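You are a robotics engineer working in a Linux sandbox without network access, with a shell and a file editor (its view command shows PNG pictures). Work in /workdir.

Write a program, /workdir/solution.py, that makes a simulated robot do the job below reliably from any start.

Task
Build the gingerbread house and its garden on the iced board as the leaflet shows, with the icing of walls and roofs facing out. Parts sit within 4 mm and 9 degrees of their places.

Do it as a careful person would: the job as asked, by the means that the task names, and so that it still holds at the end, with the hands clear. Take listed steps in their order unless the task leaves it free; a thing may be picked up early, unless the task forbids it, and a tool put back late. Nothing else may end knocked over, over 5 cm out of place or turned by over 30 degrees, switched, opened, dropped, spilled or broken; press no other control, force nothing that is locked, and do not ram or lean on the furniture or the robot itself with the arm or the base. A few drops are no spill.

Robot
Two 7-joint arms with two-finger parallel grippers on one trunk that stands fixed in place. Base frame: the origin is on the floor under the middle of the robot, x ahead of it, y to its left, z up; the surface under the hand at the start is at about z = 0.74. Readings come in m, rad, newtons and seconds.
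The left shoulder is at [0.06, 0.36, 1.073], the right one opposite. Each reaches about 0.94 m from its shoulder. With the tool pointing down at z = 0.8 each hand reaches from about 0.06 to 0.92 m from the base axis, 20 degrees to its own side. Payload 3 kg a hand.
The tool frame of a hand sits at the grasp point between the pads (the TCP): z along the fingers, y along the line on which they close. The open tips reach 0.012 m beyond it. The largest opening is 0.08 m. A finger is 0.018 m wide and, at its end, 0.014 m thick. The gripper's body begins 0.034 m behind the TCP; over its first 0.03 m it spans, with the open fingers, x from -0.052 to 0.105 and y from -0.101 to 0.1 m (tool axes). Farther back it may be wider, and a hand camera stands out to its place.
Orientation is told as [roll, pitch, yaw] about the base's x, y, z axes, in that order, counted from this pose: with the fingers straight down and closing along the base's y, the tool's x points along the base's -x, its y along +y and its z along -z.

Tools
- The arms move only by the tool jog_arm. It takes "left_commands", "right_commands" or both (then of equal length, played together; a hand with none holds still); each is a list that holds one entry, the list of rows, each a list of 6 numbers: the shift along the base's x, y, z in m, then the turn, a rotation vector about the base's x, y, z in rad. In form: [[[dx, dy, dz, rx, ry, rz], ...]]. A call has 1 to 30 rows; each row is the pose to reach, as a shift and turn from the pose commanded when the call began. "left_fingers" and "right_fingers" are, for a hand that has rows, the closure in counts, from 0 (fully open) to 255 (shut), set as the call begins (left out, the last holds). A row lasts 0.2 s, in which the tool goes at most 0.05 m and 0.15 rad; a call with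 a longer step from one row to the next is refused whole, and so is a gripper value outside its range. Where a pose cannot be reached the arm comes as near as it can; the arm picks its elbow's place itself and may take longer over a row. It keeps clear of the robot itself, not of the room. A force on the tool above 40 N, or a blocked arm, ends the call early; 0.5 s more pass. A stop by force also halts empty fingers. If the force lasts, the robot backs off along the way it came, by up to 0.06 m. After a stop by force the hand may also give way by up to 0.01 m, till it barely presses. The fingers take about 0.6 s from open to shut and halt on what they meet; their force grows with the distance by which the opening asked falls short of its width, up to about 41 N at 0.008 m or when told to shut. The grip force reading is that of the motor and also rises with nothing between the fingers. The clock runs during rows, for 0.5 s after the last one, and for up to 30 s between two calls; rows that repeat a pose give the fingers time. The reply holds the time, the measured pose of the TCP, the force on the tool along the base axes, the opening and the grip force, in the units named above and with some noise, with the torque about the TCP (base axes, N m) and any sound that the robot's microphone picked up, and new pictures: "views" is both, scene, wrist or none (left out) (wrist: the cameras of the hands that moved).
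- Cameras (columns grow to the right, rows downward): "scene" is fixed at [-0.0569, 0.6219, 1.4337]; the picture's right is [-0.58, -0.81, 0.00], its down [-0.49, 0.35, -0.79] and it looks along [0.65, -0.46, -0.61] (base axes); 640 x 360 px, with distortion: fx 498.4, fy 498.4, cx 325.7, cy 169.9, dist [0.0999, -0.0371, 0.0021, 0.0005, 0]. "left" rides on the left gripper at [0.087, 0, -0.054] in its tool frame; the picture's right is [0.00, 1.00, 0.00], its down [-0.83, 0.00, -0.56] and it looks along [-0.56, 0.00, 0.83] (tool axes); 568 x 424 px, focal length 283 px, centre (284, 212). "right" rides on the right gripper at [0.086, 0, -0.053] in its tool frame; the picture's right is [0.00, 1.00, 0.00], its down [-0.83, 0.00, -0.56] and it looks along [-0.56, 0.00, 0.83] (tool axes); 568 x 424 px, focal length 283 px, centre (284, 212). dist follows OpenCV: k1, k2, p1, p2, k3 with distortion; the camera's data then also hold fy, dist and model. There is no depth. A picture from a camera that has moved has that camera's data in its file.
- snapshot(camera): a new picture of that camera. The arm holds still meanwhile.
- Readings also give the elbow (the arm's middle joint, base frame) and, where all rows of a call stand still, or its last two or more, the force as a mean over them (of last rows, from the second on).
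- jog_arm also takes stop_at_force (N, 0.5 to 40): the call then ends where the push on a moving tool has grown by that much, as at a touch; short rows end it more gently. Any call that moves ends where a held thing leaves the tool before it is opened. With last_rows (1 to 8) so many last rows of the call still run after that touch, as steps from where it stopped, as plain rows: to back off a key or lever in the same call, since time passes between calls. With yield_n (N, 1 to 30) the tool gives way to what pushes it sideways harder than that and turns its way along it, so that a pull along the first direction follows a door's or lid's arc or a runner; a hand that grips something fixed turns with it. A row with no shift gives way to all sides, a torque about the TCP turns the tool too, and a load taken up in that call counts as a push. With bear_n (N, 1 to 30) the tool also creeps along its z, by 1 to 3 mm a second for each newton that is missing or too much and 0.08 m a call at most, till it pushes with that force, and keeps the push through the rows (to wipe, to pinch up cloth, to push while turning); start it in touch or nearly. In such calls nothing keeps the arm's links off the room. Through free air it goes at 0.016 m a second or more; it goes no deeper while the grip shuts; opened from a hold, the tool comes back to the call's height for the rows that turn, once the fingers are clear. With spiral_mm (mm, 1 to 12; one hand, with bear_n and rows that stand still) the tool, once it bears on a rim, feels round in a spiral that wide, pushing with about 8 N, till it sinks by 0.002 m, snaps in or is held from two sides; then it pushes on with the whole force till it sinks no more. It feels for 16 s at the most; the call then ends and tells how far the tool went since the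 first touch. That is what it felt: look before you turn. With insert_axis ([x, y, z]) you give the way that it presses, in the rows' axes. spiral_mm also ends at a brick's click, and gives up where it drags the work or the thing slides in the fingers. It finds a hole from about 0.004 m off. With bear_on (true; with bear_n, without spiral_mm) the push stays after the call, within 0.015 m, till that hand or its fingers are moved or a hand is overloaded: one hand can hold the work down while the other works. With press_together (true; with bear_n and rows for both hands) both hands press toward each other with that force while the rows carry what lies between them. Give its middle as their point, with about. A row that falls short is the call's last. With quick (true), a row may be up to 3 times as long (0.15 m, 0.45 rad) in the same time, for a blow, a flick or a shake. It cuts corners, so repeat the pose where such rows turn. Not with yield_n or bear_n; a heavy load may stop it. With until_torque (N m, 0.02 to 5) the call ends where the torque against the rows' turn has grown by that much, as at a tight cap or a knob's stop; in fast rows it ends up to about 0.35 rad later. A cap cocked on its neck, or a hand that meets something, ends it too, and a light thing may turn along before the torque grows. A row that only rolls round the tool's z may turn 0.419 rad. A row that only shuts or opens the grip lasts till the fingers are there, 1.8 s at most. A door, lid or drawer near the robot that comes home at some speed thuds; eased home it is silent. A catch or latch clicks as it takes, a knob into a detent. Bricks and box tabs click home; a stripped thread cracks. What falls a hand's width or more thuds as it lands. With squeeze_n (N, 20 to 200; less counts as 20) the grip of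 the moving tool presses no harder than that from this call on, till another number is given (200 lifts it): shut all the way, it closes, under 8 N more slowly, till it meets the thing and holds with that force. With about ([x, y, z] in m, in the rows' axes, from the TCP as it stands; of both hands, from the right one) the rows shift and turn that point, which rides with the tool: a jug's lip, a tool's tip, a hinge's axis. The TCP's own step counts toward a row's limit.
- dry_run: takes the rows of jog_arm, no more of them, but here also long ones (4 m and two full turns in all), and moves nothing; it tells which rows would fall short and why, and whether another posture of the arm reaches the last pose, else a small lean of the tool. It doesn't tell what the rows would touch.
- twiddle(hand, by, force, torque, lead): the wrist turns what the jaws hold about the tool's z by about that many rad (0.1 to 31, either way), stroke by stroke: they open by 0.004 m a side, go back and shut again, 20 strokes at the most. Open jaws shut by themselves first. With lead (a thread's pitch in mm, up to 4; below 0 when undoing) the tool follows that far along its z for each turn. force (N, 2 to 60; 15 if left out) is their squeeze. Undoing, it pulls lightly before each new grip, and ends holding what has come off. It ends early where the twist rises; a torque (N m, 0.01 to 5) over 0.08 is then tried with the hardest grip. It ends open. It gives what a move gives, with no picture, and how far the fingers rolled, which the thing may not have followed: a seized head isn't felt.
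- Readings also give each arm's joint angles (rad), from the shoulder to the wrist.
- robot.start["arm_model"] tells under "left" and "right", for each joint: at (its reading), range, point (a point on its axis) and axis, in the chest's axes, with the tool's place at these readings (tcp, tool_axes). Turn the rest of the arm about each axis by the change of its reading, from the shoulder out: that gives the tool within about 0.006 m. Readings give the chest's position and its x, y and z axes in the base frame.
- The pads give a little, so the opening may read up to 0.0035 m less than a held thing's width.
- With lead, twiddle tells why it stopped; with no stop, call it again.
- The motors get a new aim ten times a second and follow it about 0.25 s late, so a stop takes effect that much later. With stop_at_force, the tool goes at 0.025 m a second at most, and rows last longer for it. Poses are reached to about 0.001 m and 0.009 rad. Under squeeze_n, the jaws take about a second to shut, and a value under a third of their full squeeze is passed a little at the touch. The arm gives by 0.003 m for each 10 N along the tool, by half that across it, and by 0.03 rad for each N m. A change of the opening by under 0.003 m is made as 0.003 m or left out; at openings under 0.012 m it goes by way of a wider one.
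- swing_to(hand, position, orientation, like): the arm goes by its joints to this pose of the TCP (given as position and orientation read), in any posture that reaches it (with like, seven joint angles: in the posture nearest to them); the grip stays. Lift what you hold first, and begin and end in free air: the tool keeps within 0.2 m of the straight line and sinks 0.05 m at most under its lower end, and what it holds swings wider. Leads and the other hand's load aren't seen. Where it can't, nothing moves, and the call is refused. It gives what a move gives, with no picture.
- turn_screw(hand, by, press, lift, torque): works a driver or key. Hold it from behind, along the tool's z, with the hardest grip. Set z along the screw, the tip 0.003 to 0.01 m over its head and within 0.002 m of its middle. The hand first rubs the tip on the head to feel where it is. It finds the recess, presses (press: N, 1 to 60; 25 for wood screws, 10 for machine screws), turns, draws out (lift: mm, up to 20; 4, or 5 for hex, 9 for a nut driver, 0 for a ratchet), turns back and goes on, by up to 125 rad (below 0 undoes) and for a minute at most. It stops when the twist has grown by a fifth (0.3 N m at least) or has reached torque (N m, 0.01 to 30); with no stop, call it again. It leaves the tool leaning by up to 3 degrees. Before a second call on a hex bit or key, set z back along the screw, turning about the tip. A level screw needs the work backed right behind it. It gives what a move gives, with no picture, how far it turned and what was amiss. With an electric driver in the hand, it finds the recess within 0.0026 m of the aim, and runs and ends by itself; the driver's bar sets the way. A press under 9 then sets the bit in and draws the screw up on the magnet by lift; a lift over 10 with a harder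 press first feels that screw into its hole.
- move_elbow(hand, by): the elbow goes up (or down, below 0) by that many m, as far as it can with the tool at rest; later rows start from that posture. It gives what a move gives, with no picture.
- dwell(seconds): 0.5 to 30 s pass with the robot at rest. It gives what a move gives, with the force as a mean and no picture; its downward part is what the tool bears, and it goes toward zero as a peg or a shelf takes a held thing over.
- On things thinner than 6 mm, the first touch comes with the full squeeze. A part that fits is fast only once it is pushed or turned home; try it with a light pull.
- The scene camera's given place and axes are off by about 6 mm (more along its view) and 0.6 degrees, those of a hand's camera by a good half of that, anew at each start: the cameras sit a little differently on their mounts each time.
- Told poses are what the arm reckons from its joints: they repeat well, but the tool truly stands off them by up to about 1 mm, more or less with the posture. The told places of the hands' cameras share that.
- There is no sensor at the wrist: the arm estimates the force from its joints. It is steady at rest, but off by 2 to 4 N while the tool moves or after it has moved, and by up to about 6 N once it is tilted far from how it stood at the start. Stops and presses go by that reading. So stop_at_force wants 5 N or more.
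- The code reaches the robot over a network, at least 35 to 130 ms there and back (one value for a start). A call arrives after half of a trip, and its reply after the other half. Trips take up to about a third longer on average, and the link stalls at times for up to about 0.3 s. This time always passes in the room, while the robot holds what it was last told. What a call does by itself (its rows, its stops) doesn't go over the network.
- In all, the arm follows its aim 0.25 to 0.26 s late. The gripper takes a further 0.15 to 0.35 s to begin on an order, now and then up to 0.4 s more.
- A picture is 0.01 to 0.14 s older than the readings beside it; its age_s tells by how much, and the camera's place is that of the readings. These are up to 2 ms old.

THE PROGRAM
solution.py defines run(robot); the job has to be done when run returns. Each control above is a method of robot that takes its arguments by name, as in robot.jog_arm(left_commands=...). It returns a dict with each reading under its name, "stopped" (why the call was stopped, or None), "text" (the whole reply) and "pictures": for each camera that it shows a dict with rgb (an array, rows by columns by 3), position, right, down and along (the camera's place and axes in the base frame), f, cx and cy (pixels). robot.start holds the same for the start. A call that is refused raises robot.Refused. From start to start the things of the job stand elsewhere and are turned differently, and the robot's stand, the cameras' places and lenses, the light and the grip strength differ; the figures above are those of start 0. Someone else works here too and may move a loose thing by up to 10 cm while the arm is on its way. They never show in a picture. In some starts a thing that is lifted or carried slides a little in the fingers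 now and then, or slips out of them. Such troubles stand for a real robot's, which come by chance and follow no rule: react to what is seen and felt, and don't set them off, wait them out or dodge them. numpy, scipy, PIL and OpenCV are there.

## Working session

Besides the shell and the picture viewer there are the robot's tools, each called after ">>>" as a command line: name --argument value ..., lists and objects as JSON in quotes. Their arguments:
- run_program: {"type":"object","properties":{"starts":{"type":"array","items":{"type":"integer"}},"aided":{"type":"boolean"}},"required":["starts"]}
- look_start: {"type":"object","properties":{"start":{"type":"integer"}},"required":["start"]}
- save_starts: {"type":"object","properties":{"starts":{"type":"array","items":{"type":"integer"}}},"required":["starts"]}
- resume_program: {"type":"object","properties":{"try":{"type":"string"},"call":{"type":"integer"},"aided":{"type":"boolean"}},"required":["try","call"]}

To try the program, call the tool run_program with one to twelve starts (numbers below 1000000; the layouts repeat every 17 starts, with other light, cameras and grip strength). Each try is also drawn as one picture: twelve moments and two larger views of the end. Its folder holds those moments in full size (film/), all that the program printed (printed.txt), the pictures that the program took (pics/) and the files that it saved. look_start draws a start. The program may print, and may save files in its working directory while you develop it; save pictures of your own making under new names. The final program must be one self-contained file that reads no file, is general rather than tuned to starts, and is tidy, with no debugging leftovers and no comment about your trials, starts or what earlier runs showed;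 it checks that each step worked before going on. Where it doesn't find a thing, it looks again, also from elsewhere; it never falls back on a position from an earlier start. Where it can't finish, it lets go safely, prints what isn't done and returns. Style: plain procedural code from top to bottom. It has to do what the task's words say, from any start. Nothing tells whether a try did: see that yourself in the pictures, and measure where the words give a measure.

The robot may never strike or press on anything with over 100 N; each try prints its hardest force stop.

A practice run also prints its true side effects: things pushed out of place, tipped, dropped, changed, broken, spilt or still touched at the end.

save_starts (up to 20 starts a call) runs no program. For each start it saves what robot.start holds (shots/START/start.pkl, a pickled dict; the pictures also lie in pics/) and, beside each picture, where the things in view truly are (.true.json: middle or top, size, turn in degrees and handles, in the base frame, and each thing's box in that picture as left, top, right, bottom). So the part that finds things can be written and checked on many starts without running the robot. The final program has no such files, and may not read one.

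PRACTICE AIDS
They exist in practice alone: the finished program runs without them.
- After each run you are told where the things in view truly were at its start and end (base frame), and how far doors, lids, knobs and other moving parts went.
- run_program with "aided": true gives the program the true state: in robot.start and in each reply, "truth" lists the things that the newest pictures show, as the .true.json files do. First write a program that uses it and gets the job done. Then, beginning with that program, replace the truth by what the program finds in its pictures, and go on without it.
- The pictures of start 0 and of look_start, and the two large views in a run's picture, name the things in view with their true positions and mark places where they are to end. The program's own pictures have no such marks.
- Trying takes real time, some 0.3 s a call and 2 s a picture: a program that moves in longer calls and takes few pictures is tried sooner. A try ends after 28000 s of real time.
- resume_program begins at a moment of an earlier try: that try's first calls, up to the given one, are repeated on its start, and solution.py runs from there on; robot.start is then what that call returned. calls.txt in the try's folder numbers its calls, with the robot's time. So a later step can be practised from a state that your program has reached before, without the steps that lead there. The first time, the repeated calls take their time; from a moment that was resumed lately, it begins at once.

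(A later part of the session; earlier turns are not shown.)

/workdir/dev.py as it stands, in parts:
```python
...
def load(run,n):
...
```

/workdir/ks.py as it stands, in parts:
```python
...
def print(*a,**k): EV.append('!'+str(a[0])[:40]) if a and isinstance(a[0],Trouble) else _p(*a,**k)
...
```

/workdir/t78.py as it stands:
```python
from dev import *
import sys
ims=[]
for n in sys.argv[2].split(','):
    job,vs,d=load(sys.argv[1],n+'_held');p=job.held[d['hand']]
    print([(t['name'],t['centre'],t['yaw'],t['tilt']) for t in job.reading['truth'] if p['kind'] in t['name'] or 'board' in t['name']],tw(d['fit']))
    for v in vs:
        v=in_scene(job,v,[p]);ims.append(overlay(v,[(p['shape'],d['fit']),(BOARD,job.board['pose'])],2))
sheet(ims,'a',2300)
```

```bash
cd /workdir && grep -n "TROUBLE\|STEP door\|STEP left roof\|fence" runs/041_start164/log.txt | cut -c1-200 | head -30; a=$(grep -n "STEP door" runs/041_start164/log.txt | head -1 | cut -d: -f1); sed -n "$a,+75p" runs/041_start164/log.txt | cut -c1-190
```

```text
60:[259 490s] STEP door
117:[412 677s] TROUBLE the door does not go in s0.13 n13
120:[422 706s]   REVIEW fence [ 1.8 -0.2  0. ][-0.   0.   0.3] s0.02
123:[422 706s] STEP door
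179:[567 873s] TROUBLE the door does not go in s0.30 n17
183:[578 905s] STEP door
190:[602 952s] STEP door
225:[732 1143s] STEP left roof
234:[757 1186s] STEP left roof
313:[1010 1669s] TROUBLE the right hand finds no way s0.00 n0
352:[1127 1904s] STEP left fence
353:[1127 1904s] PLAN fence 4s l w6 p[-5  0 28] z[ 0.01 -0.47 -0.88] c1.2 g8.0 s0.2 > l w6 p[-5  0 28] z[ 0.   -0.5  -0.87] c1.5 g6.5 s0.0 GOAL
363:[1170 1978s]   PLACED fence s0.90 n289 stay/1 [ 0.6 -0.6  0.3][-0.   0.2 -0.2] TRUE[1.  0.1 1.4] yaw-90.0 tilt0
364:[1170 1978s] STEP right fence
365:[1170 1978s] PLAN fence 3s r w6 p[ 2  0 29] z[-0.    0.26 -0.97] c0.2 g8.0 s0.0 > r w6 p[ 2  0 29] z[ 0.    0.26 -0.97] c0.3 g8.0 s0.0 GOAL
369:[1180 2006s] TROUBLE the right hand did not get hold of the fence: stopped in row 10 (right hand): the force on the tool changed by as much as was asked; the commanded pose now lies on the row's l
370:[1213 2080s]   REVIEW fence [ 0.5 -0.4  0.3][ 0.3 19.8  0.1] s0.39
372:[1213 2080s] STEP right fence
373:[1213 2080s] PLAN fence 3s r w6 p[21  0 29] z[-0.    0.26 -0.96] c1.1 g8.0 s0.4 > r w6 p[21  0 29] z[ 0.    0.26 -0.97] c1.2 g8.0 s0.0 GOAL
380:[1240 2125s]   PLACED fence s0.85 n282 stay/2 [0.1 0.1 0.4][-0.   0.2  0.1] TRUE[1.4 0.4 1.4] yaw-90.0 tilt0
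398:[1265 2172s] END left fence [ 0.6 -0.6  0.3][-0.   0.2 -0.2]
399:[1265 2172s] END right fence [0.1 0.1 0.4][-0.   0.2  0.1]
[259 490s] STEP door
[259 490s] PLAN door 8s r w6 p[ 0  0 37] z[-0.  0. -1.] c0.1 g8.0 s0.0 > r w6 p[ 0  0 37] z[ 0.  0. -1.] c0.1 g8.0 s0.0 REST
[266 517s]   watch 2s ('[ 371.  -134.7  900.5][118.3  36.8  73.4]', False)
[267 518s]   grip s0.82 c1.0 n106 MOVED from 0.70/2 [ 0.2  1.4 -0. ][-0.   0.3 -1.6]  TRUE[ 0.6 -1.3  1.6] yaw-90.0 tilt0
[271 525s]   opening 0.006 w6.0 26.6 F [1.8, 1.0, -1.0]
[276 532s]   held s0.87 n145 MOVED from 0.68/2 ch [-0.  -1.1  2.4][-0.3  0.2  0. ] goal [-0.  -1.1 30.7][-0.3  0.2  0.1]  TRUE[0.8 0.  0.9] yaw-89.0 tilt0
[279 535s]   held s0.82 n112 stay/2 ch [-0.   0.  -0.1][ 0.   0.1 -0. ] goal [ 0.3  0.1 10.8][-0.3  0.3  0.1]  TRUE[ 0.4 -0.2  1.8] yaw-89.0 tilt0
[280 535s]   STOP right stopped in row 5 (right hand): the force on the tool changed by as muc F [2.0, 1.6, -0.9] at [0.7162, -0.2227, 0.7854]
[283 539s]   held s0.79 n119 stay/2 ch [-0.1  0.  -0. ][-0.   0.1  0. ] goal [0.2 0.1 8.8][-0.3  0.4  0.1]  TRUE[ 0.4 -0.2  1.8] yaw-89.0 tilt0
[287 543s]   held s0.80 n118 stay/2 ch [ 0.1  0.  -0. ][-0.  0. -0.] goal [ 1.1  0.2 10.6][-0.3  0.4  0.1]  TRUE[ 0.6 -0.3  2. ] yaw-89.0 tilt0
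[288 543s]   STOP right stopped in row 6 (right hand): the force on the tool changed by as muc F [0.7, 1.0, -0.7] at [0.7171, -0.2225, 0.7854]
[291 547s]   held s0.79 n98 stay/1 ch [-0.3 -0.   0. ][-0.  0.  0.] goal [1.2 0.1 8. ][-0.3  0.4  0.1]  TRUE[ 0.5 -0.2  1.6] yaw-89.0 tilt0
[294 550s]   held s0.79 n126 stay/2 ch [ 0.  -0.   0.1][-0. -0. -0.] goal [ 0.2 -0.  13.2][-0.2  0.1 -0.2]  TRUE[ 0.6 -0.   1.4] yaw-89.0 tilt0
[297 553s]   held s0.87 n127 MOVED from 0.77/2 ch [ 0.4 -0.1 -1.4][-0.2  0.1 -0. ] goal [-1.6 -0.3  9.4][-0.3  0.2 -0.2]  TRUE[0.4 0.2 3.2] yaw-89.0 tilt0
[298 553s]   STOP right stopped in row 7 (right hand): the force on the tool changed by as muc F [2.5, 1.0, -0.2] at [0.7153, -0.2224, 0.7852]
[301 558s]   held s0.80 n106 stay/1 ch [ 0.1  0.1 -0.1][ 0. -0. -0.] goal [-1.1 -0.2  6.7][-0.3  0.2 -0.2]  TRUE[-0.1  0.1  2.9] yaw-89.0 tilt0
[305 561s]   held s0.85 n147 MOVED from 0.73/2 ch [0.  0.  0.7][-1.2  0.   0. ] goal [-0.4 -1.1 12.2][-1.6  0.2 -0.1]  TRUE[ 0.2 -0.4  2.5] yaw-89.0 tilt0
[307 562s]   STOP right stopped in row 8 (right hand): the force on the tool changed by as muc F [2.2, 1.4, -1.2] at [0.715, -0.2247, 0.7854]
[310 567s]   held s0.82 n116 stay/2 ch [-0.3  0.  -0.1][-0. -0.  0.] goal [-0.3 -1.3  7.2][-0.3 -0.1 -0.1]  TRUE[ 0.1 -0.8  2.4] yaw-89.0 tilt1
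[314 571s]   held s0.77 n123 stay/2 ch [-0.2  0.  -0.1][ 0. -0.  0.] goal [-0.6  1.2 11. ][ 0.2 -0.   0.4]  TRUE[ 0.4 -0.2  2.6] yaw-89.0 tilt2
[315 571s]   STOP right stopped in row 6 (right hand): the force on the tool changed by as muc F [1.3, -0.1, 0.3] at [0.7153, -0.2223, 0.7858]
[318 576s]   held s0.77 n101 stay/1 ch [ 0.2  0.1 -0.1][ 0. -0. -0.] goal [-0.1  1.6  7.4][ 0.2 -0.1  0.4]  TRUE[-0.1 -0.5  2.2] yaw-89.0 tilt2
[322 579s]   held s0.84 n146 stay/2 ch [ 0.2  0.  -0.1][ 0. -0. -0.] goal [ 0.1 -0.5 10.4][ 0.2 -0.1 -0.2]  TRUE[ 0.7 -0.4  2.2] yaw-89.0 tilt2
[323 579s]   STOP right stopped in row 7 (right hand): the force on the tool changed by as muc F [0.5, -0.1, 0.3] at [0.7159, -0.2243, 0.7855]
[326 584s]   held s0.79 n111 stay/1 ch [-0.3 -0.  -0. ][-0.  0.  0.] goal [-0.6 -0.5  7. ][ 0.2 -0.1 -0.1]  TRUE[ 0.4 -0.4  2.6] yaw-89.0 tilt2
[330 588s]   held s0.83 n129 stay/2 ch [ 0.2 -0.1  0.1][-0. -0. -0.] goal [ 0.3 -0.3 10.8][-0.3  0.3 -0.1]  TRUE[ 0.4 -0.7  2.8] yaw-89.0 tilt1
[331 588s]   STOP right stopped in row 7 (right hand): the force on the tool changed by as muc F [1.5, 0.3, -1.3] at [0.717, -0.224, 0.7852]
[334 592s]   held s0.87 n107 stay/1 ch [-0.1 -0.1  0.1][-0.  0.  0.] goal [ 1.3 -0.6  7. ][-0.3  0.4 -0.1]  TRUE[ 0.4 -0.4  2.6] yaw-89.0 tilt1
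[337 596s]   held s0.85 n142 stay/2 ch [-0.2 -0.  -0. ][-0. -0.  0.] goal [ 0.2 -1.1 13.1][ 0.2 -0.   0.4]  TRUE[ 0.6 -0.9  2.4] yaw-89.0 tilt2
[340 598s]   held s0.89 n130 stay/1 ch [ 0.2  0.  -0. ][ 0.  0. -0.] goal [-1.   1.1 10.8][ 0.2 -0.   0.4]  TRUE[ 0.8 -1.   2.8] yaw-89.0 tilt2
[341 598s]   STOP right stopped in row 7 (right hand): the force on the tool changed by as muc F [-0.6, 0.6, -0.2] at [0.7147, -0.2224, 0.7856]
[344 603s]   held s0.90 n81 stay/1 ch [-0.3  0.  -0. ][0. 0. 0.] goal [-1.   1.4  7.3][ 0.2 -0.   0.4]  TRUE[ 0.8 -1.3  2.3] yaw-89.0 tilt2
[348 607s]   held s0.85 n141 stay/2 ch [ 0.2 -0.   0. ][-0.  0. -0.] goal [-1.3 -0.7 10.8][ 0.2 -0.  -0.1]  TRUE[ 0.1 -1.2  2.8] yaw-89.0 tilt2
[349 607s]   STOP right stopped in row 7 (right hand): the force on the tool changed by as muc F [0.5, -0.3, -0.6] at [0.7147, -0.2243, 0.7855]
[352 612s]   held s0.88 n108 stay/1 ch [ 0.3  0.  -0.1][ 0.  0. -0.] goal [-1.6 -0.9  7.2][ 0.2 -0.  -0.1]  TRUE[ 0.4 -1.1  2.4] yaw-89.0 tilt2
[356 616s]   held s0.75 n137 stay/5 ch [-0.2  0.  -0. ][-0.  0.  0.] goal [ 0.5  0.4 10.6][-0.3 -0.1 -0.1]  TRUE[ 0.4 -0.4  2. ] yaw-89.0 tilt1
[357 616s]   STOP right stopped in row 7 (right hand): the force on the tool changed by as muc F [1.7, 0.4, 0.2] at [0.7168, -0.2232, 0.7854]
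[360 620s]   held s0.80 n107 stay/1 ch [ 0.  -0.   0.1][-0. -0. -0.] goal [0.2 0.2 6.8][-0.3 -0.1 -0.1]  TRUE[ 0.6 -0.3  2.8] yaw-89.0 tilt1
[364 624s]   held s0.79 n126 stay/2 ch [-0.2  0.   0. ][0. 0. 0.] goal [ 1.4  0.8 10.9][ 0.2 -0.   0.3]  TRUE[ 0.4 -0.7  2.7] yaw-89.0 tilt2
[365 624s]   STOP right stopped in row 7 (right hand): the force on the tool changed by as muc F [1.6, 1.3, 1.2] at [0.7179, -0.2235, 0.7853]
[368 629s]   held s0.87 n103 stay/2 ch [-0.1 -0.  -0.1][-0.  0.  0.] goal [ 1.5 -0.1  7.2][0.2 0.  0.4]  TRUE[ 0.3 -0.8  2.4] yaw-89.0 tilt2
[372 633s]   held s0.83 n135 stay/2 ch [ 0.1  0.  -0. ][ 0. -0. -0.] goal [-1.8 -0.  11.1][-0.1  0.3  0.1]  TRUE[0.5 0.  2.4] yaw-89.0 tilt1
[373 633s]   STOP right stopped in row 7 (right hand): the force on the tool changed by as muc F [1.9, 1.7, -1.1] at [0.7141, -0.2232, 0.7854]
[376 637s]   held s0.90 n86 stay/1 ch [-0.2 -0.1  0.1][-0. -0.  0.] goal [-2.6 -0.   7.1][-0.1  0.3  0.1]  TRUE[0.3 0.  2.5] yaw-89.0 tilt1
[379 641s]   held s0.86 n140 stay/2 ch [ 0.3 -0.  -0. ][-0. -0. -0.] goal [-2.5 -0.2 12.8][-0.1  0.3  0.1]  TRUE[ 0.2 -0.8  2.7] yaw-89.0 tilt1
[382 643s]   held s0.72 n143 stay/5 ch [ 0.1 -0.   0. ][ 0. -0. -0.] goal [ 0.6 -2.3 10.9][-0.1 -0.2  0.1]  TRUE[ 0.3 -0.8  2.6] yaw-89.0 tilt1
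[383 643s]   STOP right stopped in row 7 (right hand): the force on the tool changed by as muc F [-0.7, 0.5, 1.3] at [0.7157, -0.2256, 0.7851]
[386 648s]   held s0.86 n106 stay/1 ch [-0.1 -0.1  0.1][-0. -0.  0.] goal [-0.5 -2.4  6.9][-0.1 -0.2  0.1]  TRUE[ 0.4 -0.6  2.6] yaw-89.0 tilt1
[390 652s]   held s0.80 n97 stay/2 ch [-0.2  0.1 -0.1][0. 0. 0.] goal [ 0.1  2.1 10.6][-0.1  0.2  0.1]  TRUE[ 0.7 -0.1  2.9] yaw-89.0 tilt1
[391 652s]   STOP right stopped in row 6 (right hand): the force on the tool changed by as muc F [1.3, 1.3, 1.3] at [0.7163, -0.221, 0.7852]
[394 657s]   held s0.81 n76 stay/1 ch [-0.   0.   0.1][ 0.  0. -0.] goal [-0.4  2.2  7. ][-0.1  0.2  0. ]  TRUE[ 0.1 -0.2  2.5] yaw-89.0 tilt1
[398 661s]   held s0.86 n137 stay/2 ch [ 0.1 -0.  -0.1][-0.  0. -0.] goal [-0.8 -3.2 10.6][-0.1 -0.3  0.1]  TRUE[ 0.7 -0.8  2.9] yaw-89.0 tilt1
[399 661s]   STOP right stopped in row 7 (right hand): the force on the tool changed by as muc F [2.8, -0.3, -0.9] at [0.7158, -0.2264, 0.7853]
[402 666s]   held s0.82 n106 stay/1 ch [-0.  -0.1  0.1][-0.  0.  0.] goal [-0.6 -3.5  6.9][-0.1 -0.3  0.1]  TRUE[ 0.5 -0.5  2.7] yaw-89.0 tilt1
[407 670s]   held s0.72 n121 stay/2 ch [0.1 0.  0. ][0. 0. 0.] goal [ 0.4  2.4 11. ][0.4 0.4 0.5]  TRUE[ 0.3 -0.3  2.6] yaw-89.0 tilt1
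[408 670s]   STOP right stopped in row 7 (right hand): the force on the tool changed by as muc F [-1.0, 2.2, -1.1] at [0.7163, -0.2208, 0.7853]
[411 675s]   held s0.89 n91 stay/1 ch [ 0.   0.1 -0.1][ 0. -0. -0.] goal [-0.4  2.9  6.9][0.4 0.3 0.1]  TRUE[ 0.1 -0.7  2.7] yaw-89.0 tilt1
[412 677s] TROUBLE the door does not go in s0.13 n13
[415 690s]   watch 2s ('[ 444.5 -292.   884.9][-14.3 109.3  10.5]', False)
[417 691s]   held s0.82 n145 MOVED from 0.70/2 ch [0.  0.3 1.8][-1.1  0.  -0. ] goal [-0.2  3.1 15. ][-1.1 -0.3  0. ]  TRUE[ 0.1 -1.5  0.7] yaw-89.0 tilt1
[422 706s]   REVIEW fence [ 1.8 -0.2  0. ][-0.   0.   0.3] s0.02
[422 706s]   REVIEW roof [-1.   1.4  0. ][0.  0.  0.3] s0.98
[422 706s]   NEAR [ 0.72 -0.22  0.74] 1s missing [] 0
[422 706s] STEP door
[422 706s] PLAN door 3s r w6 p[ 0  0 33] z[-0.05  0.01 -1.  ] c0.0 > r w6 p[ 0  0 33] z[ 0.01  0.05 -1.  ] c1.0 g8.0 s0.0 REST
[427 722s]   watch 2s ('[ 371.3 -134.5  902.3][91.9 70.1 49.6]', False)
[429 724s]   held s0.78 n164 stay/2 ch [ 0.  -0.2  0. ][-0. -0.  0.] goal [-0.1 -0.2 28. ][-0.3 -0.2  0.1]  TRUE[-0.  -0.9  0.6] yaw-89.0 tilt2
[432 728s]   held s0.89 n114 MOVED from 0.71/2 ch [-0.1 -0.7 -2. ][ 0.4 -0.   0. ] goal [-0.1 -0.6  8.8][ 0.1 -0.2  0.1]  TRUE[-0.  -0.3  2.8] yaw-89.0 tilt2
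[435 730s]   held s0.85 n145 stay/2 ch [0.1 0.  0.1][ 0.  -0.1 -0. ] goal [-0.2  0.4 10.8][ 0.1 -0.2  0.1]  TRUE[ 0.1 -0.3  2.7] yaw-89.0 tilt2
[436 730s]   STOP right stopped in row 7 (right hand): the force on the tool changed by as muc F [1.2, 0.9, 0.2] at [0.7155, -0.2226, 0.7851]
[439 735s]   held s0.82 n105 stay/1 ch [0.  0.  0.1][ 0. -0. -0.] goal [0.2 0.6 7. ][ 0.1 -0.2  0.1]  TRUE[ 0.6 -0.6  2.6] yaw-89.0 tilt2
[443 739s]   held s0.84 n136 stay/2 ch [-0.1 -0.   0. ][-0. -0.  0.] goal [ 0.5 -0.2 11.5][ 0.6 -0.2  0.1]  TRUE[ 0.4 -0.6  3.2] yaw-89.0 tilt2
[444 739s]   STOP right stopped in row 7 (right hand): the force on the tool changed by as muc F [-0.1, 0.1, 0.3] at [0.7166, -0.2239, 0.7854]
[447 743s]   held s0.86 n103 stay/2 ch [0.1 0.  0. ][ 0.  -0.1 -0. ] goal [ 0.3 -0.4  7. ][ 0.6 -0.3  0.1]  TRUE[ 0.6 -0.4  2.6] yaw-89.0 tilt2
[450 747s]   held s0.79 n139 stay/2 ch [0.1 0.1 0. ][ 0. -0. -0.] goal [ 0.3 -0.5 13.4][ 0.3 -0.   0.1]  TRUE[ 0.5 -0.4  2.2] yaw-89.0 tilt2
[453 750s]   held s0.83 n134 stay/2 ch [ 0.   0.1 -0.1][0. 0. 0.] goal [-1.  -0.1 10.9][ 0.3 -0.1  0.1]  TRUE[-0.1 -0.8  2.7] yaw-89.0 tilt2
```

```bash
cd /workdir && export OMP_NUM_THREADS=1 OPENBLAS_NUM_THREADS=1; grep -n "def racks_under" -A32 src/f_search.py; python t78.py 041_start164 0283; sed -n 179,200p runs/041_start164/log.txt | cut -c1-200; python - <<'E'
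import pickle,numpy as np
d=pickle.load(open('/workdir/runs/041_start164/d0283_held.pkl','rb'))
for T,b in d['racks']: print(T[:3,3].round(4),T[:2,0].round(3),b[:,0])
for k,T in d['parts']:
    if k in('fence','door'): print(k,T[:3,3].round(4),T[:3,0].round(3))
E
```

```text
282:def racks_under(job, parts):
283-    """The racks: one runs under each row of upright plates that stand a little above the table."""
284-    racked = [part for part in parts if is_racked(job, part)]
285-    racks = []
286-    for part in sorted(racked, key=lambda each: -each["shape"]["box"][1, 0]):
287-        pose = shift(*part["pose"][:2, 3], job.table) @ turn(z=heading_of(part["pose"]))
288-        row = [other for other in racked if (np.abs(carry(inverse(pose), other["pose"][:3, 3])[:2]) < (0.17, 0.01)).all()]
289-        if among(part, row):
290-            ends = np.concatenate([carry(inverse(pose) @ other["pose"], other["shape"]["corners"])[:, 0] for other in row])
291-            racks.append(dict(shape=rack_shape(ends.min() / MM - 6, ends.max() / MM + 6), pose=pose))
292-            racked = [other for other in racked if not among(other, row)]
293-    return racks
[('gingerbread door gable', [0.717, 0.05, 0.814], -90.0, 0), ('gingerbread door', [0.716, -0.224, 0.778], -89.0, 0)] [ 715.4 -223.9  751.4][ -0.5   0.1 -88.9]
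[567 873s] TROUBLE the door does not go in s0.30 n17
[571 888s]   watch 2s ('[ 445.3 -292.3  884.1][-14.2 109.4  10.5]', False)
[573 890s]   held s0.82 n139 MOVED from 0.69/2 ch [-0.1  0.7  2.4][-0.3  0.1 -0. ] goal [ 0.4  3.3 14.7][-0.3 -0.1  0.1]  TRUE[ 0.5 -1.4  0.9] yaw-89.0 tilt1
[578 905s]   NEAR [ 0.72 -0.22  0.74] 1s missing [] 0
[578 905s] STEP door
[578 905s] PLAN door 3s r w6 p[ 0  0 32] z[-0.04  0.01 -1.  ] c0.0 > r w6 p[ 0  0 32] z[-0.   -0.04 -1.  ] c2.0 g7.2 s2.0 REST
[588 936s]   watch 6s ('[356.8 212.4 882.9][118.4  36.8  73.4]', False)
[590 937s]   held s0.91 n163 MOVED from 0.82/2 ch [-0.1  0.7 -1.5][ 1.4  0.1 -0. ] goal [-1.2 -0.3 27.8][ 1.4  0.3 -0.2]  TRUE[1.8 1.2 1.1] yaw90.0 tilt1
[594 941s]   held s0.89 n162 stay/1 ch [-0.  -0.2 -0.2][-0.   0.1  0. ] goal [ 0.2  0.2 11.3][ 0.1  0.2 -0.1]  TRUE[1.4 1.3 0.6] yaw90.0 tilt2
[597 945s]   held s0.94 n127 stay/1 ch [-0.2  0.   0.1][0. 0. 0.] goal [ 0.3 -0.1  1.3][ 0.1  0.3 -0.1]  TRUE[1.3 1.6 0.5] yaw90.0 tilt2
[602 952s]   PLACED door s0.81 n196 MOVED from 0.69/2 [0.2 0.3 0.3][-0.   0.2 -0.2] TRUE[1.4 0.2 1.6] yaw90.0 tilt0
[602 952s] STEP door
[602 952s] PLAN door 3s l w6 p[ 6  0 38] z[-0.   -0.87 -0.5 ] c0.8 g8.0 s0.0 > l w6 p[ 6  0 38] z[ 0.71  0.5  -0.5 ] c2.5 g5.2 s1.0 GOAL
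[612 989s]   watch 8s ('[ 823.4 -175.  1018.4][-87.2 124.   87.3]', np.float64(0.09))
[613 990s]   grip s0.86 c1.0 n116 MOVED from 0.46/2 [ 1.1 -0.5  0. ][0.  0.2 0. ]  TRUE[0.2 0.7 1.5] yaw90.0 tilt0
[617 998s]   opening 0.0058 w6.0 18.3 F [4.1, 0.4, -0.5]
[627 1015s]   held s0.72 n117 MOVED from 0.64/5 ch [ 1.2  1.1 -0.4][ 1.8 -2.5 -0. ] goal [-0.1  0.8 88.8][ 1.6 -2.7  0. ]  TRUE[ 0.7 -0.9  2.3] yaw-145.0 tilt1
[631 1018s]   held s0.71 n67 stay/1 ch [-0.4  0.1  0. ][-0. -0.  0.] goal [-1.1 -0.4 27.5][-0.1 -0.1  0.1]  TRUE[ 0.8 -0.2  1.2] yaw-145.0 tilt3
[634 1022s]   held s0.77 n61 stay/1 ch [ 0.1 -0.1 -0. ][ 0.  0. -0.] goal [-0.5 -0.2 10.5][-0.1 -0.1  0.1]  TRUE[1.2 0.6 2.2] yaw-145.0 tilt3
[635 1022s]   STOP left stopped in row 6 (left hand): the force on the tool changed by as much F [0.3, 0.8, -1.6] at [0.6887, 0.0525, 0.7992]
[638 1026s]   held s0.75 n59 stay/1 ch [ 0.2 -0.2 -0. ][ 0.  0. -0.] goal [ 0.2 -0.6  7.5][-0.1 -0.1  0.1]  TRUE[ 1.6 -0.   1.2] yaw-145.0 tilt3
[642 1030s]   held s0.80 n61 stay/1 ch [-0.1  0.1 -0. ][-0. -0. -0.] goal [ 0.2 -0.9 10.5][-0.1 -0.1  0.1]  TRUE[0.6 0.3 2.2] yaw-145.0 tilt3
[ 0.8541 -0.1945  0.7386] [ 0.003 -1.   ] [-0.0695    0.170975]
[0.8543 0.2944 0.7386] [ 0.002 -1.   ] [-0.174846  0.0695  ]
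[0.7097 0.2945 0.7386] [-0.001 -1.   ] [-0.066  0.066]
[0.7796 0.2945 0.7386] [-0.002 -1.   ] [-0.174894  0.064   ]
[ 0.7794 -0.1953  0.7386] [ 0.002 -1.   ] [-0.064     0.170289]
[ 0.7143 -0.1686  0.7386] [ 0.017 -1.   ] [-0.042995  0.15392 ]
[ 0.6391 -0.3601  0.7386] [ 0.013 -1.   ] [-0.0185  0.0185]
door [ 0.7154 -0.2239  0.7514] [ 0.019 -1.     0.005]
fence [ 0.7143 -0.1686  0.743 ] [ 0.017 -0.999 -0.032]
fence [ 0.7096 -0.2795  0.7426] [-0.002 -1.    -0.   ]
```

View /workdir/pics/a.png

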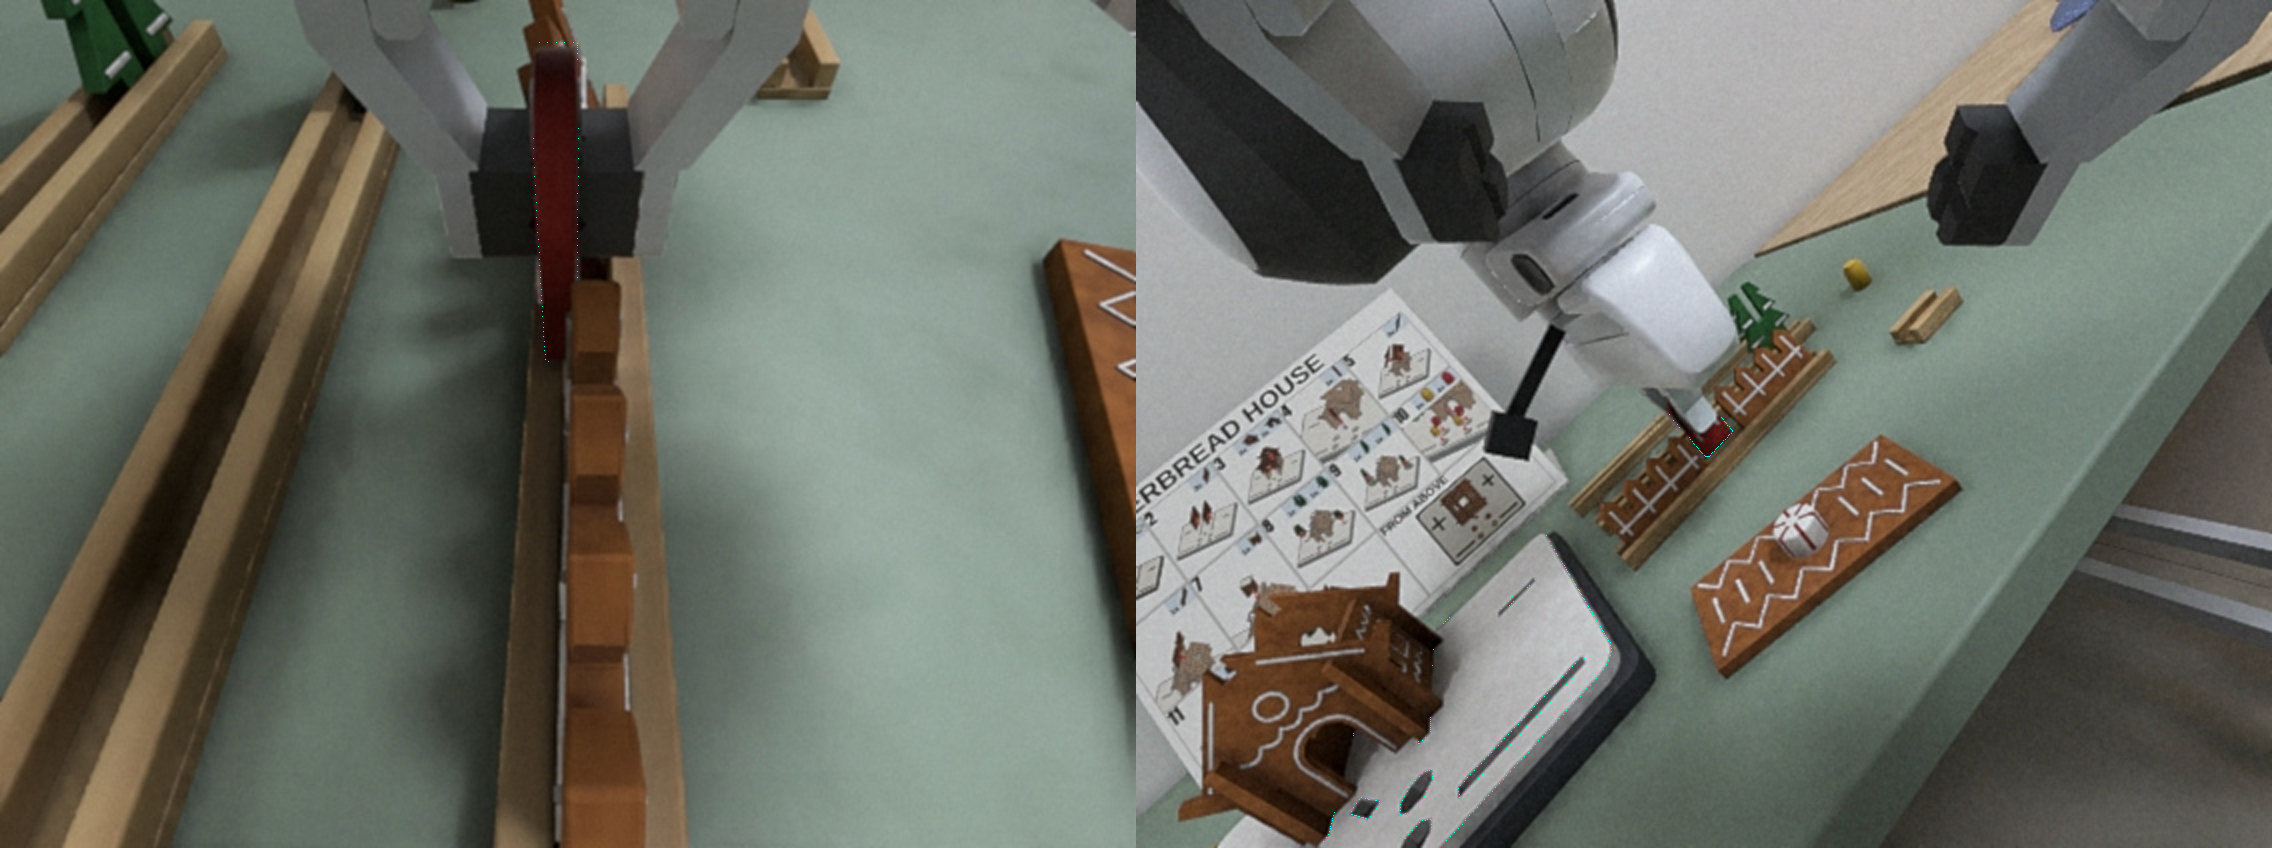

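```bash
cd /workdir && cat src/i_track.py; sed -n 1,135p src/f_search.py
```

```text
# ---------------------------------------------------------------------------------------------------
# Keeping track of the parts
# ---------------------------------------------------------------------------------------------------

SEATED = 3 * MM, 6 * DEG          # how near its place a part has to be seen
WIDE_LOOKS = [(0.04, 0.33, 0, 45, 0.38), (-0.08, 0.36, 0, 80, 0.33), (0.05, 0.38, 75, 48, 0.35),
              (0.17, 0.33, 10, 80, 0.3), (0.07, 0.33, -75, 48, 0.36)]
WIDER_LOOKS = [(-0.1, 0.12, -20, 75, 0.3), (0.15, 0.12, -30, 65, 0.3), (0.1, 0.55, 40, 60, 0.33),
               (-0.1, 0.55, 40, 75, 0.33), (-0.02, 0.3, 130, 60, 0.3)]


def middle_of(part):
    return carry(part["pose"], part["shape"]["middle"])


def missing_parts(job):
    return [part for part in job.parts if part["pose"] is None]


def parts_near(job, point, radius):
    return [part for part in resting_parts(job)
            if np.linalg.norm(middle_of(part) - point) < radius + part["shape"]["radius"]]


def nearest_twin(shape, pose, goal):
    """Of all poses that serve as the goal, the one that is turned most like the pose."""
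    if is_round(shape):
        relative = inverse(goal) @ pose
        return goal @ turn(z=np.arctan2(relative[1, 0] - relative[0, 1], relative[0, 0] + relative[1, 1]))
    return min((goal @ twin for twin in shape["twins"]), key=lambda twin: gap_between(twin, pose)[1])


def misfit(shape, pose, goal):
    """How far a part's middle is from where it should be, and by what angle the part is turned."""
    centre = shift(*shape["middle"])
    return gap_between(pose @ centre, nearest_twin(shape, pose, goal) @ centre)


def part_in_place(job, step):
    for part in resting_parts(job):
        if part["kind"] == step["kind"]:
            distance, angle = misfit(part["shape"], part["pose"], job.board["pose"] @ step["pose"])
            if distance < SEATED[0] and angle < SEATED[1]:
                return part
    return None


def is_built_on(job, part):
    """Whether the part is in its place with another one on it. That one hides it, and would show if it had moved."""
    names = {step["name"] for step in STEPS if step["kind"] == part["kind"] and part_in_place(job, step) is part}
    return any(names & set(step["rests_on"]) and part_in_place(job, step) for step in STEPS)


def on_board(job, view):
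    """The view with its camera set right by the board's edges, and the sag: how that moves the hand's tool."""
    spread = np.repeat([0.5 * MM, 0.001], 3)
    seen = fit_pose(BOARD, job.board["pose"], [in_scene(job, view, [job.board])], spread, (4, 3, 2, 2), view["camera"])[0]
    change, tool = job.board["pose"] @ inverse(seen), view["told_tool"][:3, 3]
    return dict(view, camera=change @ view["camera"], sag=carry(change, tool) - tool)


def look_around(job, point, looks=((-70, 42), (0, 80), (15, 42), (90, 50)), distance=0.24):
    """Views of a point from several sides, by the free hands."""
    views = []
    for hand in [hand for hand in HANDS if not job.held[hand]]:
        if not job.held[OTHER[hand]]:
            park(job, OTHER[hand])
        views += [look_at(job, hand, point, SIDE[hand] * heading * DEG, dip * DEG, distance) for heading, dip in looks]
    return [on_board(job, view) for view in views if view]


def look_over_table(job, looks):
    """Views of the table on both sides of the board."""
    views = []
    for hand in [hand for hand in HANDS if not job.held[hand]]:
        for ahead, out, heading, dip, distance in looks:
            target = np.r_[job.board["pose"][:2, 3] + (ahead, SIDE[hand] * out), job.table + 0.02]
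            views.append(look_at(job, hand, target, SIDE[hand] * heading * DEG, dip * DEG, distance))
        park(job, hand)
    return [view for view in views if view]


def fit_in_place(job, part, views):
    """The fit of a resting part at its pose, in the views that show it best."""
    views = best_views([in_scene(job, view, [part]) for view in views], middle_of(part), 6)
    return max((judged_fit(part["shape"], part["pose"], views, np.repeat([spread * MM, spread * 0.015], 3), reaches)
                for spread, reaches in ((0.3, (2.5, 2, 2)), (1, (4, 3, 2, 2)))), key=lambda fit: fit.sureness)


def glance_over(job, views, doubt=0.12):
    """Notes the places of nearby parts that these views speak against, for a closer look."""
    for part in resting_parts(job):
        close = [view for view in views if np.linalg.norm(view["camera"][:3, 3] - middle_of(part)) < 0.36]
        fit = close and not is_built_on(job, part) and fit_in_place(job, part, close)
        if fit and fit.sureness < doubt and fit.evidence > 60:
            job.doubts += [middle_of(part)] * all(np.linalg.norm(middle_of(part) - place) > 0.08 for place in job.doubts)


def review(job, part, views, doubt):
    """Checks a resting part in views from all round. It gets a new pose if it has moved, and none if it is gone."""
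    shape, pose, stayed = part["shape"], part["pose"], fit_in_place(job, part, views)
    same = misfit(shape, stayed.pose, pose)[0] < 1.5 * MM
    if stayed.sureness > CERTAIN and same or stayed.evidence < 40:
        return
    starts = [stayed.pose] + [pose @ turn(x=angle * DEG) for angle in (-12, 12) if shape["plate"]]
    moved = max((refit(job, shape, start, stayed.views, [part]) for start in starts), key=lambda fit: fit.merit)
    moved = best_nearby(job, shape, moved, [part])
    if moved.sureness > max(SURE, stayed.sureness + 0.2) and moved.evidence > 0.7 * stayed.evidence:
        part["pose"] = settled(job, shape, moved.pose)
    elif stayed.sureness > SURE and not same:
        part["pose"] = settled(job, shape, stayed.pose)
    elif stayed.sureness < doubt:
        part["pose"] = None


def search_near(job, point, views):
    """Looks for missing parts around a point, in views of it, and checks the other parts there."""
    hints = []
    for doubt, needed in ((0.1, SURE), (0.25, LIKELY)):
        for part in sorted(parts_near(job, point, 0.15), key=lambda each: -middle_of(each)[2]):
            if not is_built_on(job, part):
                review(job, part, views, doubt)
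        hints = search_missing(job, views, point, np.array([0.16, 0.16, 0.16]), needed)
    return hints


def find_parts(job, places=()):
    """Looks at the places, and then farther afield, till no part is missing."""
    places, looks = list(places), [WIDE_LOOKS, WIDER_LOOKS]
    for _ in range(10):
        if places:
            place = places.pop(0)
            hints = search_near(job, place, look_around(job, place))
            places += [hint for hint in hints if np.linalg.norm(hint - place) > 0.05][:1]
        elif looks and missing_parts(job):
            job.overview += look_over_table(job, looks.pop(0))
            places = search_table(job)
        if not missing_parts(job):
            break
    job.overview = []


def look_after(job, part, lost):
    """Looks over the place where the part was last, once the hands are empty."""
    place = np.r_[middle_of(part)[:2], floor_height(job, middle_of(part)) + 0.02]
    if lost:
        part["pose"] = None
    find_parts(job, [place])


def is_laid_out(job, part):
    """Whether the part seems to stand in a rack if it is a plate, and else to rest the right way up."""
    shape = part["shape"]
    return is_racked(job, part) if shape["plate"] else part["pose"][2, :3] @ shape["rests"][0][2, :3] > 0.95


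def search_table(job):
    return search_missing(job, job.overview, job.board["pose"][:3, 3] + (0.03, 0, 0), np.array([0.3, 0.7, 0.1]), SURE)


def survey(job):
    """Finds the board, the leaflet, the racks and all parts. The plates in the racks help to calibrate the cameras.

    A part that seems to rest oddly from afar is looked for anew from close by."""
    close = find_board(job)
    wide = look_over_table(job, WIDE_LOOKS)
    job.leaflet.update(pose=find_leaflet(job, close + wide[::len(WIDE_LOOKS)]), margin=3 * MM)
    job.overview = wide + close[::3]
    search_table(job)
    job.fixtures += racks_under(job, job.parts)
    calibrate(job, close + wide, [job.board] + [part for part in job.parts if is_racked(job, part)], (4, 3, 3, 2, 2, 2))
    for part in resting_parts(job):
        part["pose"] = settled(job, part["shape"], part["pose"])
    if missing_parts(job):
        find_parts(job, search_table(job))
    for part in job.parts:
        if part["pose"] is not None and not is_laid_out(job, part):
            look_after(job, part, True)
    job.fixtures[2:] = racks_under(job, job.parts)
    job.overview = []
# ---------------------------------------------------------------------------------------------------
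# Finding the leaflet and the parts
# ---------------------------------------------------------------------------------------------------

FLIPS = [turn(x=np.pi), turn(y=np.pi), turn(y=np.pi / 2)]
RESTS = np.array([np.eye(4), turn(x=90 * DEG), turn(x=-90 * DEG), turn(y=90 * DEG), turn(y=-90 * DEG), turn(x=np.pi)])
RACK_FLOOR = 4 * MM
CERTAIN, SURE, LIKELY = 0.8, 0.55, 0.38    # shares of a part's edges that have to be seen


def find_leaflet(job, views):
    """The leaflet's pose, from the step between paper and table along its lower edge and sides."""
    rim = [((x, 0, 0), (0, 0, 1)) for x in np.linspace(-200, 200, 14)]
    rim += [((side * 210, 0, z), (-side, 0, 0)) for side in (1, -1) for z in (15, 35, 55)]
    points, inward = np.array(rim).transpose(1, 0, 2)
    views = [in_scene(job, view, [job.leaflet]) for view in views]
    middle, span = np.array([0.22, 0, 0]), np.array([0.12, 0.16, 40 * DEG])
    for count, step in ((12000, 9), (3000, 4), (2000, 2)):
        tries = middle + span * job.random.uniform(-1, 1, (count, 3))
        poses = np.tile(np.eye(4), (count, 1, 1))
        poses[:, :3, :3] = Rotation.from_euler("z", tries[:, 2:]).as_matrix()
        poses[:, :3, 3] = np.c_[tries[:, :2], np.full(count, -BOARD_HEIGHT)]
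        poses = job.board["pose"] @ poses @ LEAFLET_LEAN
        score = np.zeros(count)
        for view in views:
            (inner, seen), (outer, also) = [pixel_index(view, placed_points(poses, (points + s * step * inward) * MM))
                                            for s in (1, -1)]
            white = view["maps"]["white"].astype(np.int16)
            score += np.sum((white[inner] - white[outer]) * seen * also, 1)
        middle, span = tries[score.argmax()], np.array([0.1, 0.3, 0.25]) * span
    return poses[score.argmax()]


def placed_points(poses, points):
    return points.astype(np.float32) @ np.swapaxes(poses[:, :3, :3], 1, 2).astype(np.float32) \
        + poses[:, None, :3, 3].astype(np.float32)


def gain_at(view, colour, index, credit=0.2):
    """For these pixels: 1 where they have the colour, but only credit if a known thing accounts for it, else -1."""
    if colour not in view["gains"]:
        view["gains"][colour] = (cv2.morphologyEx(view["maps"][colour], cv2.MORPH_CLOSE, np.ones((5, 5), np.uint8)) & 254
                                 | explained(view, colour))
    code = view["gains"][colour][index]
    return np.where(code & 1, 1 + credit, 2) * (code / 255) - 1


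def surface_sample(shape, count):
    area = np.cumsum(shape["surface"][:, 6])
    picks = np.searchsorted(area, (np.arange(count) * 0.618034 % 1) * area[-1])
    return shape["surface"][picks], shape["surface_colours"][picks]


def colour_score(shape, poses, views, count, credit=0.2):
    """For each pose: how much of the shape lies on its own colours, and how much of it is in sight at all."""
    surface, colours = surface_sample(shape, count)
    points = placed_points(poses, surface[:, :3])
    score, seen = np.zeros((2, len(poses)))
    for view in views:
        to_eye = np.einsum("nji,nj->ni", poses[:, :3, :3], view["camera"][:3, 3] - poses[:, :3, 3]) - shape["middle"]
        index, visible = pixel_index(view, points)
        weight = np.maximum(unit(to_eye) @ surface[:, 3:6].T, 0) * visible
        for colour in set(colours):
            own = colours == colour
            score += np.sum(weight[:, own] * gain_at(view, colour, (index[0][:, own], index[1][:, own]), credit), 1)
        seen += weight.sum(1)
    return score / count, seen / count


def best_views(views, point, count):
    """Those of the views that show the point from nearest."""
    cloud = point + 0.02 * np.vstack([np.eye(3), -np.eye(3)[:2], np.zeros((1, 3))])
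    worth = [pixel_index(view, cloud)[1].mean() / np.linalg.norm(view["camera"][:3, 3] - point) for view in views]
    return [views[k] for k in np.argsort(worth)[::-1][:count] if worth[k] > 0] or views[:1]


def floor_height(job, points):
    local = carry(inverse(job.board["pose"]), points)
    return job.table + BOARD_HEIGHT * (np.abs(local[..., :2]) < BOARD["box"][1, :2]).all(-1)


def colour_cloud(job, shape, views, middle, span):
    """Points in a box on the table that have the shape's colour in the views, with nothing known to account for it.

    A view in which a white cap or knob could hide that colour has no say."""
    points = job.random.uniform(-1, 1, (int(5e5 * span[0] * span[1] * 4) + 30000, 3))
    points = np.c_[middle[:2] + points[:, :2] * span[:2], job.table + 3 * MM + points[:, 2] ** 2 * span[2]]
    score, seen = np.zeros((2, len(points)))
    for view in views:
        index, visible = pixel_index(view, points.astype(np.float32))
        gain = gain_at(view, shape["colour"], index)
        if "white" in shape["surface_colours"]:
            visible &= (gain > 0) | (gain_at(view, "white", index) < 0.6)
        score += gain * visible
        seen += visible
    return points[(score > 0.3 * seen) & (score > 1.1)]


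def lowest_corner(shape, poses):
    return (poses[:, 2, :3] @ shape["corners"].T).min(1) + poses[:, 2, 3]


def scatter(job, shape, cloud, count):
    """Random poses with their middles in the cloud. Most of them rest on a side, the others lean."""
    random = job.random
    poses = RESTS[random.choice(6, count, p=[0.4, 0.22, 0.22, 0.05, 0.05, 0.06])]
    leaning = random.random(count) < 0.3
    lean = Rotation.from_rotvec(random.normal(0, 0.5, (count, 3)) * leaning[:, None])
    headings = Rotation.from_euler("z", random.uniform(0, 2 * np.pi, (count, 1)))
    poses[:, :3, :3] = (headings * lean).as_matrix() @ poses[:, :3, :3]
    middles = cloud[random.integers(len(cloud), size=count)]
    poses[:, :3, 3] = middles - poses[:, :3, :3] @ shape["middle"]
    above = lowest_corner(shape, poses) - floor_height(job, middles)
    poses[:, 2, 3] -= np.where(random.random(count) < 0.75, above, np.minimum(above, 0))
    return poses


def climb(job, shape, poses, views):
    """Lets each of the poses drift to a better colour score nearby."""
    random, count, brood = job.random, len(poses), 12
    for scale in np.geomspace(1, 0.15, 14):
        steps = random.normal(0, scale, (count, brood, 6)) * np.repeat([7 * MM, 0.2], 3)
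        steps[:, ::2, 2:5] = 0
        steps[:, 0] = 0
        tries = np.repeat(poses, brood, 0) @ shift(*shape["middle"])
        tries[:, :3, :3] = Rotation.from_rotvec(steps[..., 3:].reshape(-1, 3)).as_matrix() @ tries[:, :3, :3]
        tries = shifted(tries, steps[..., :3].reshape(-1, 3)) @ shift(*-shape["middle"])
        tries[:, 2, 3] += np.maximum(job.table - lowest_corner(shape, tries), 0)
        scores = colour_score(shape, tries, views, 90)[0].reshape(count, brood)
        poses = tries[np.arange(count) * brood + scores.argmax(1)]
    return poses, scores.max(1)


def distinct(shape, poses, scores, count, apart):
    """The best of the poses that put the shape's box in different places."""
```

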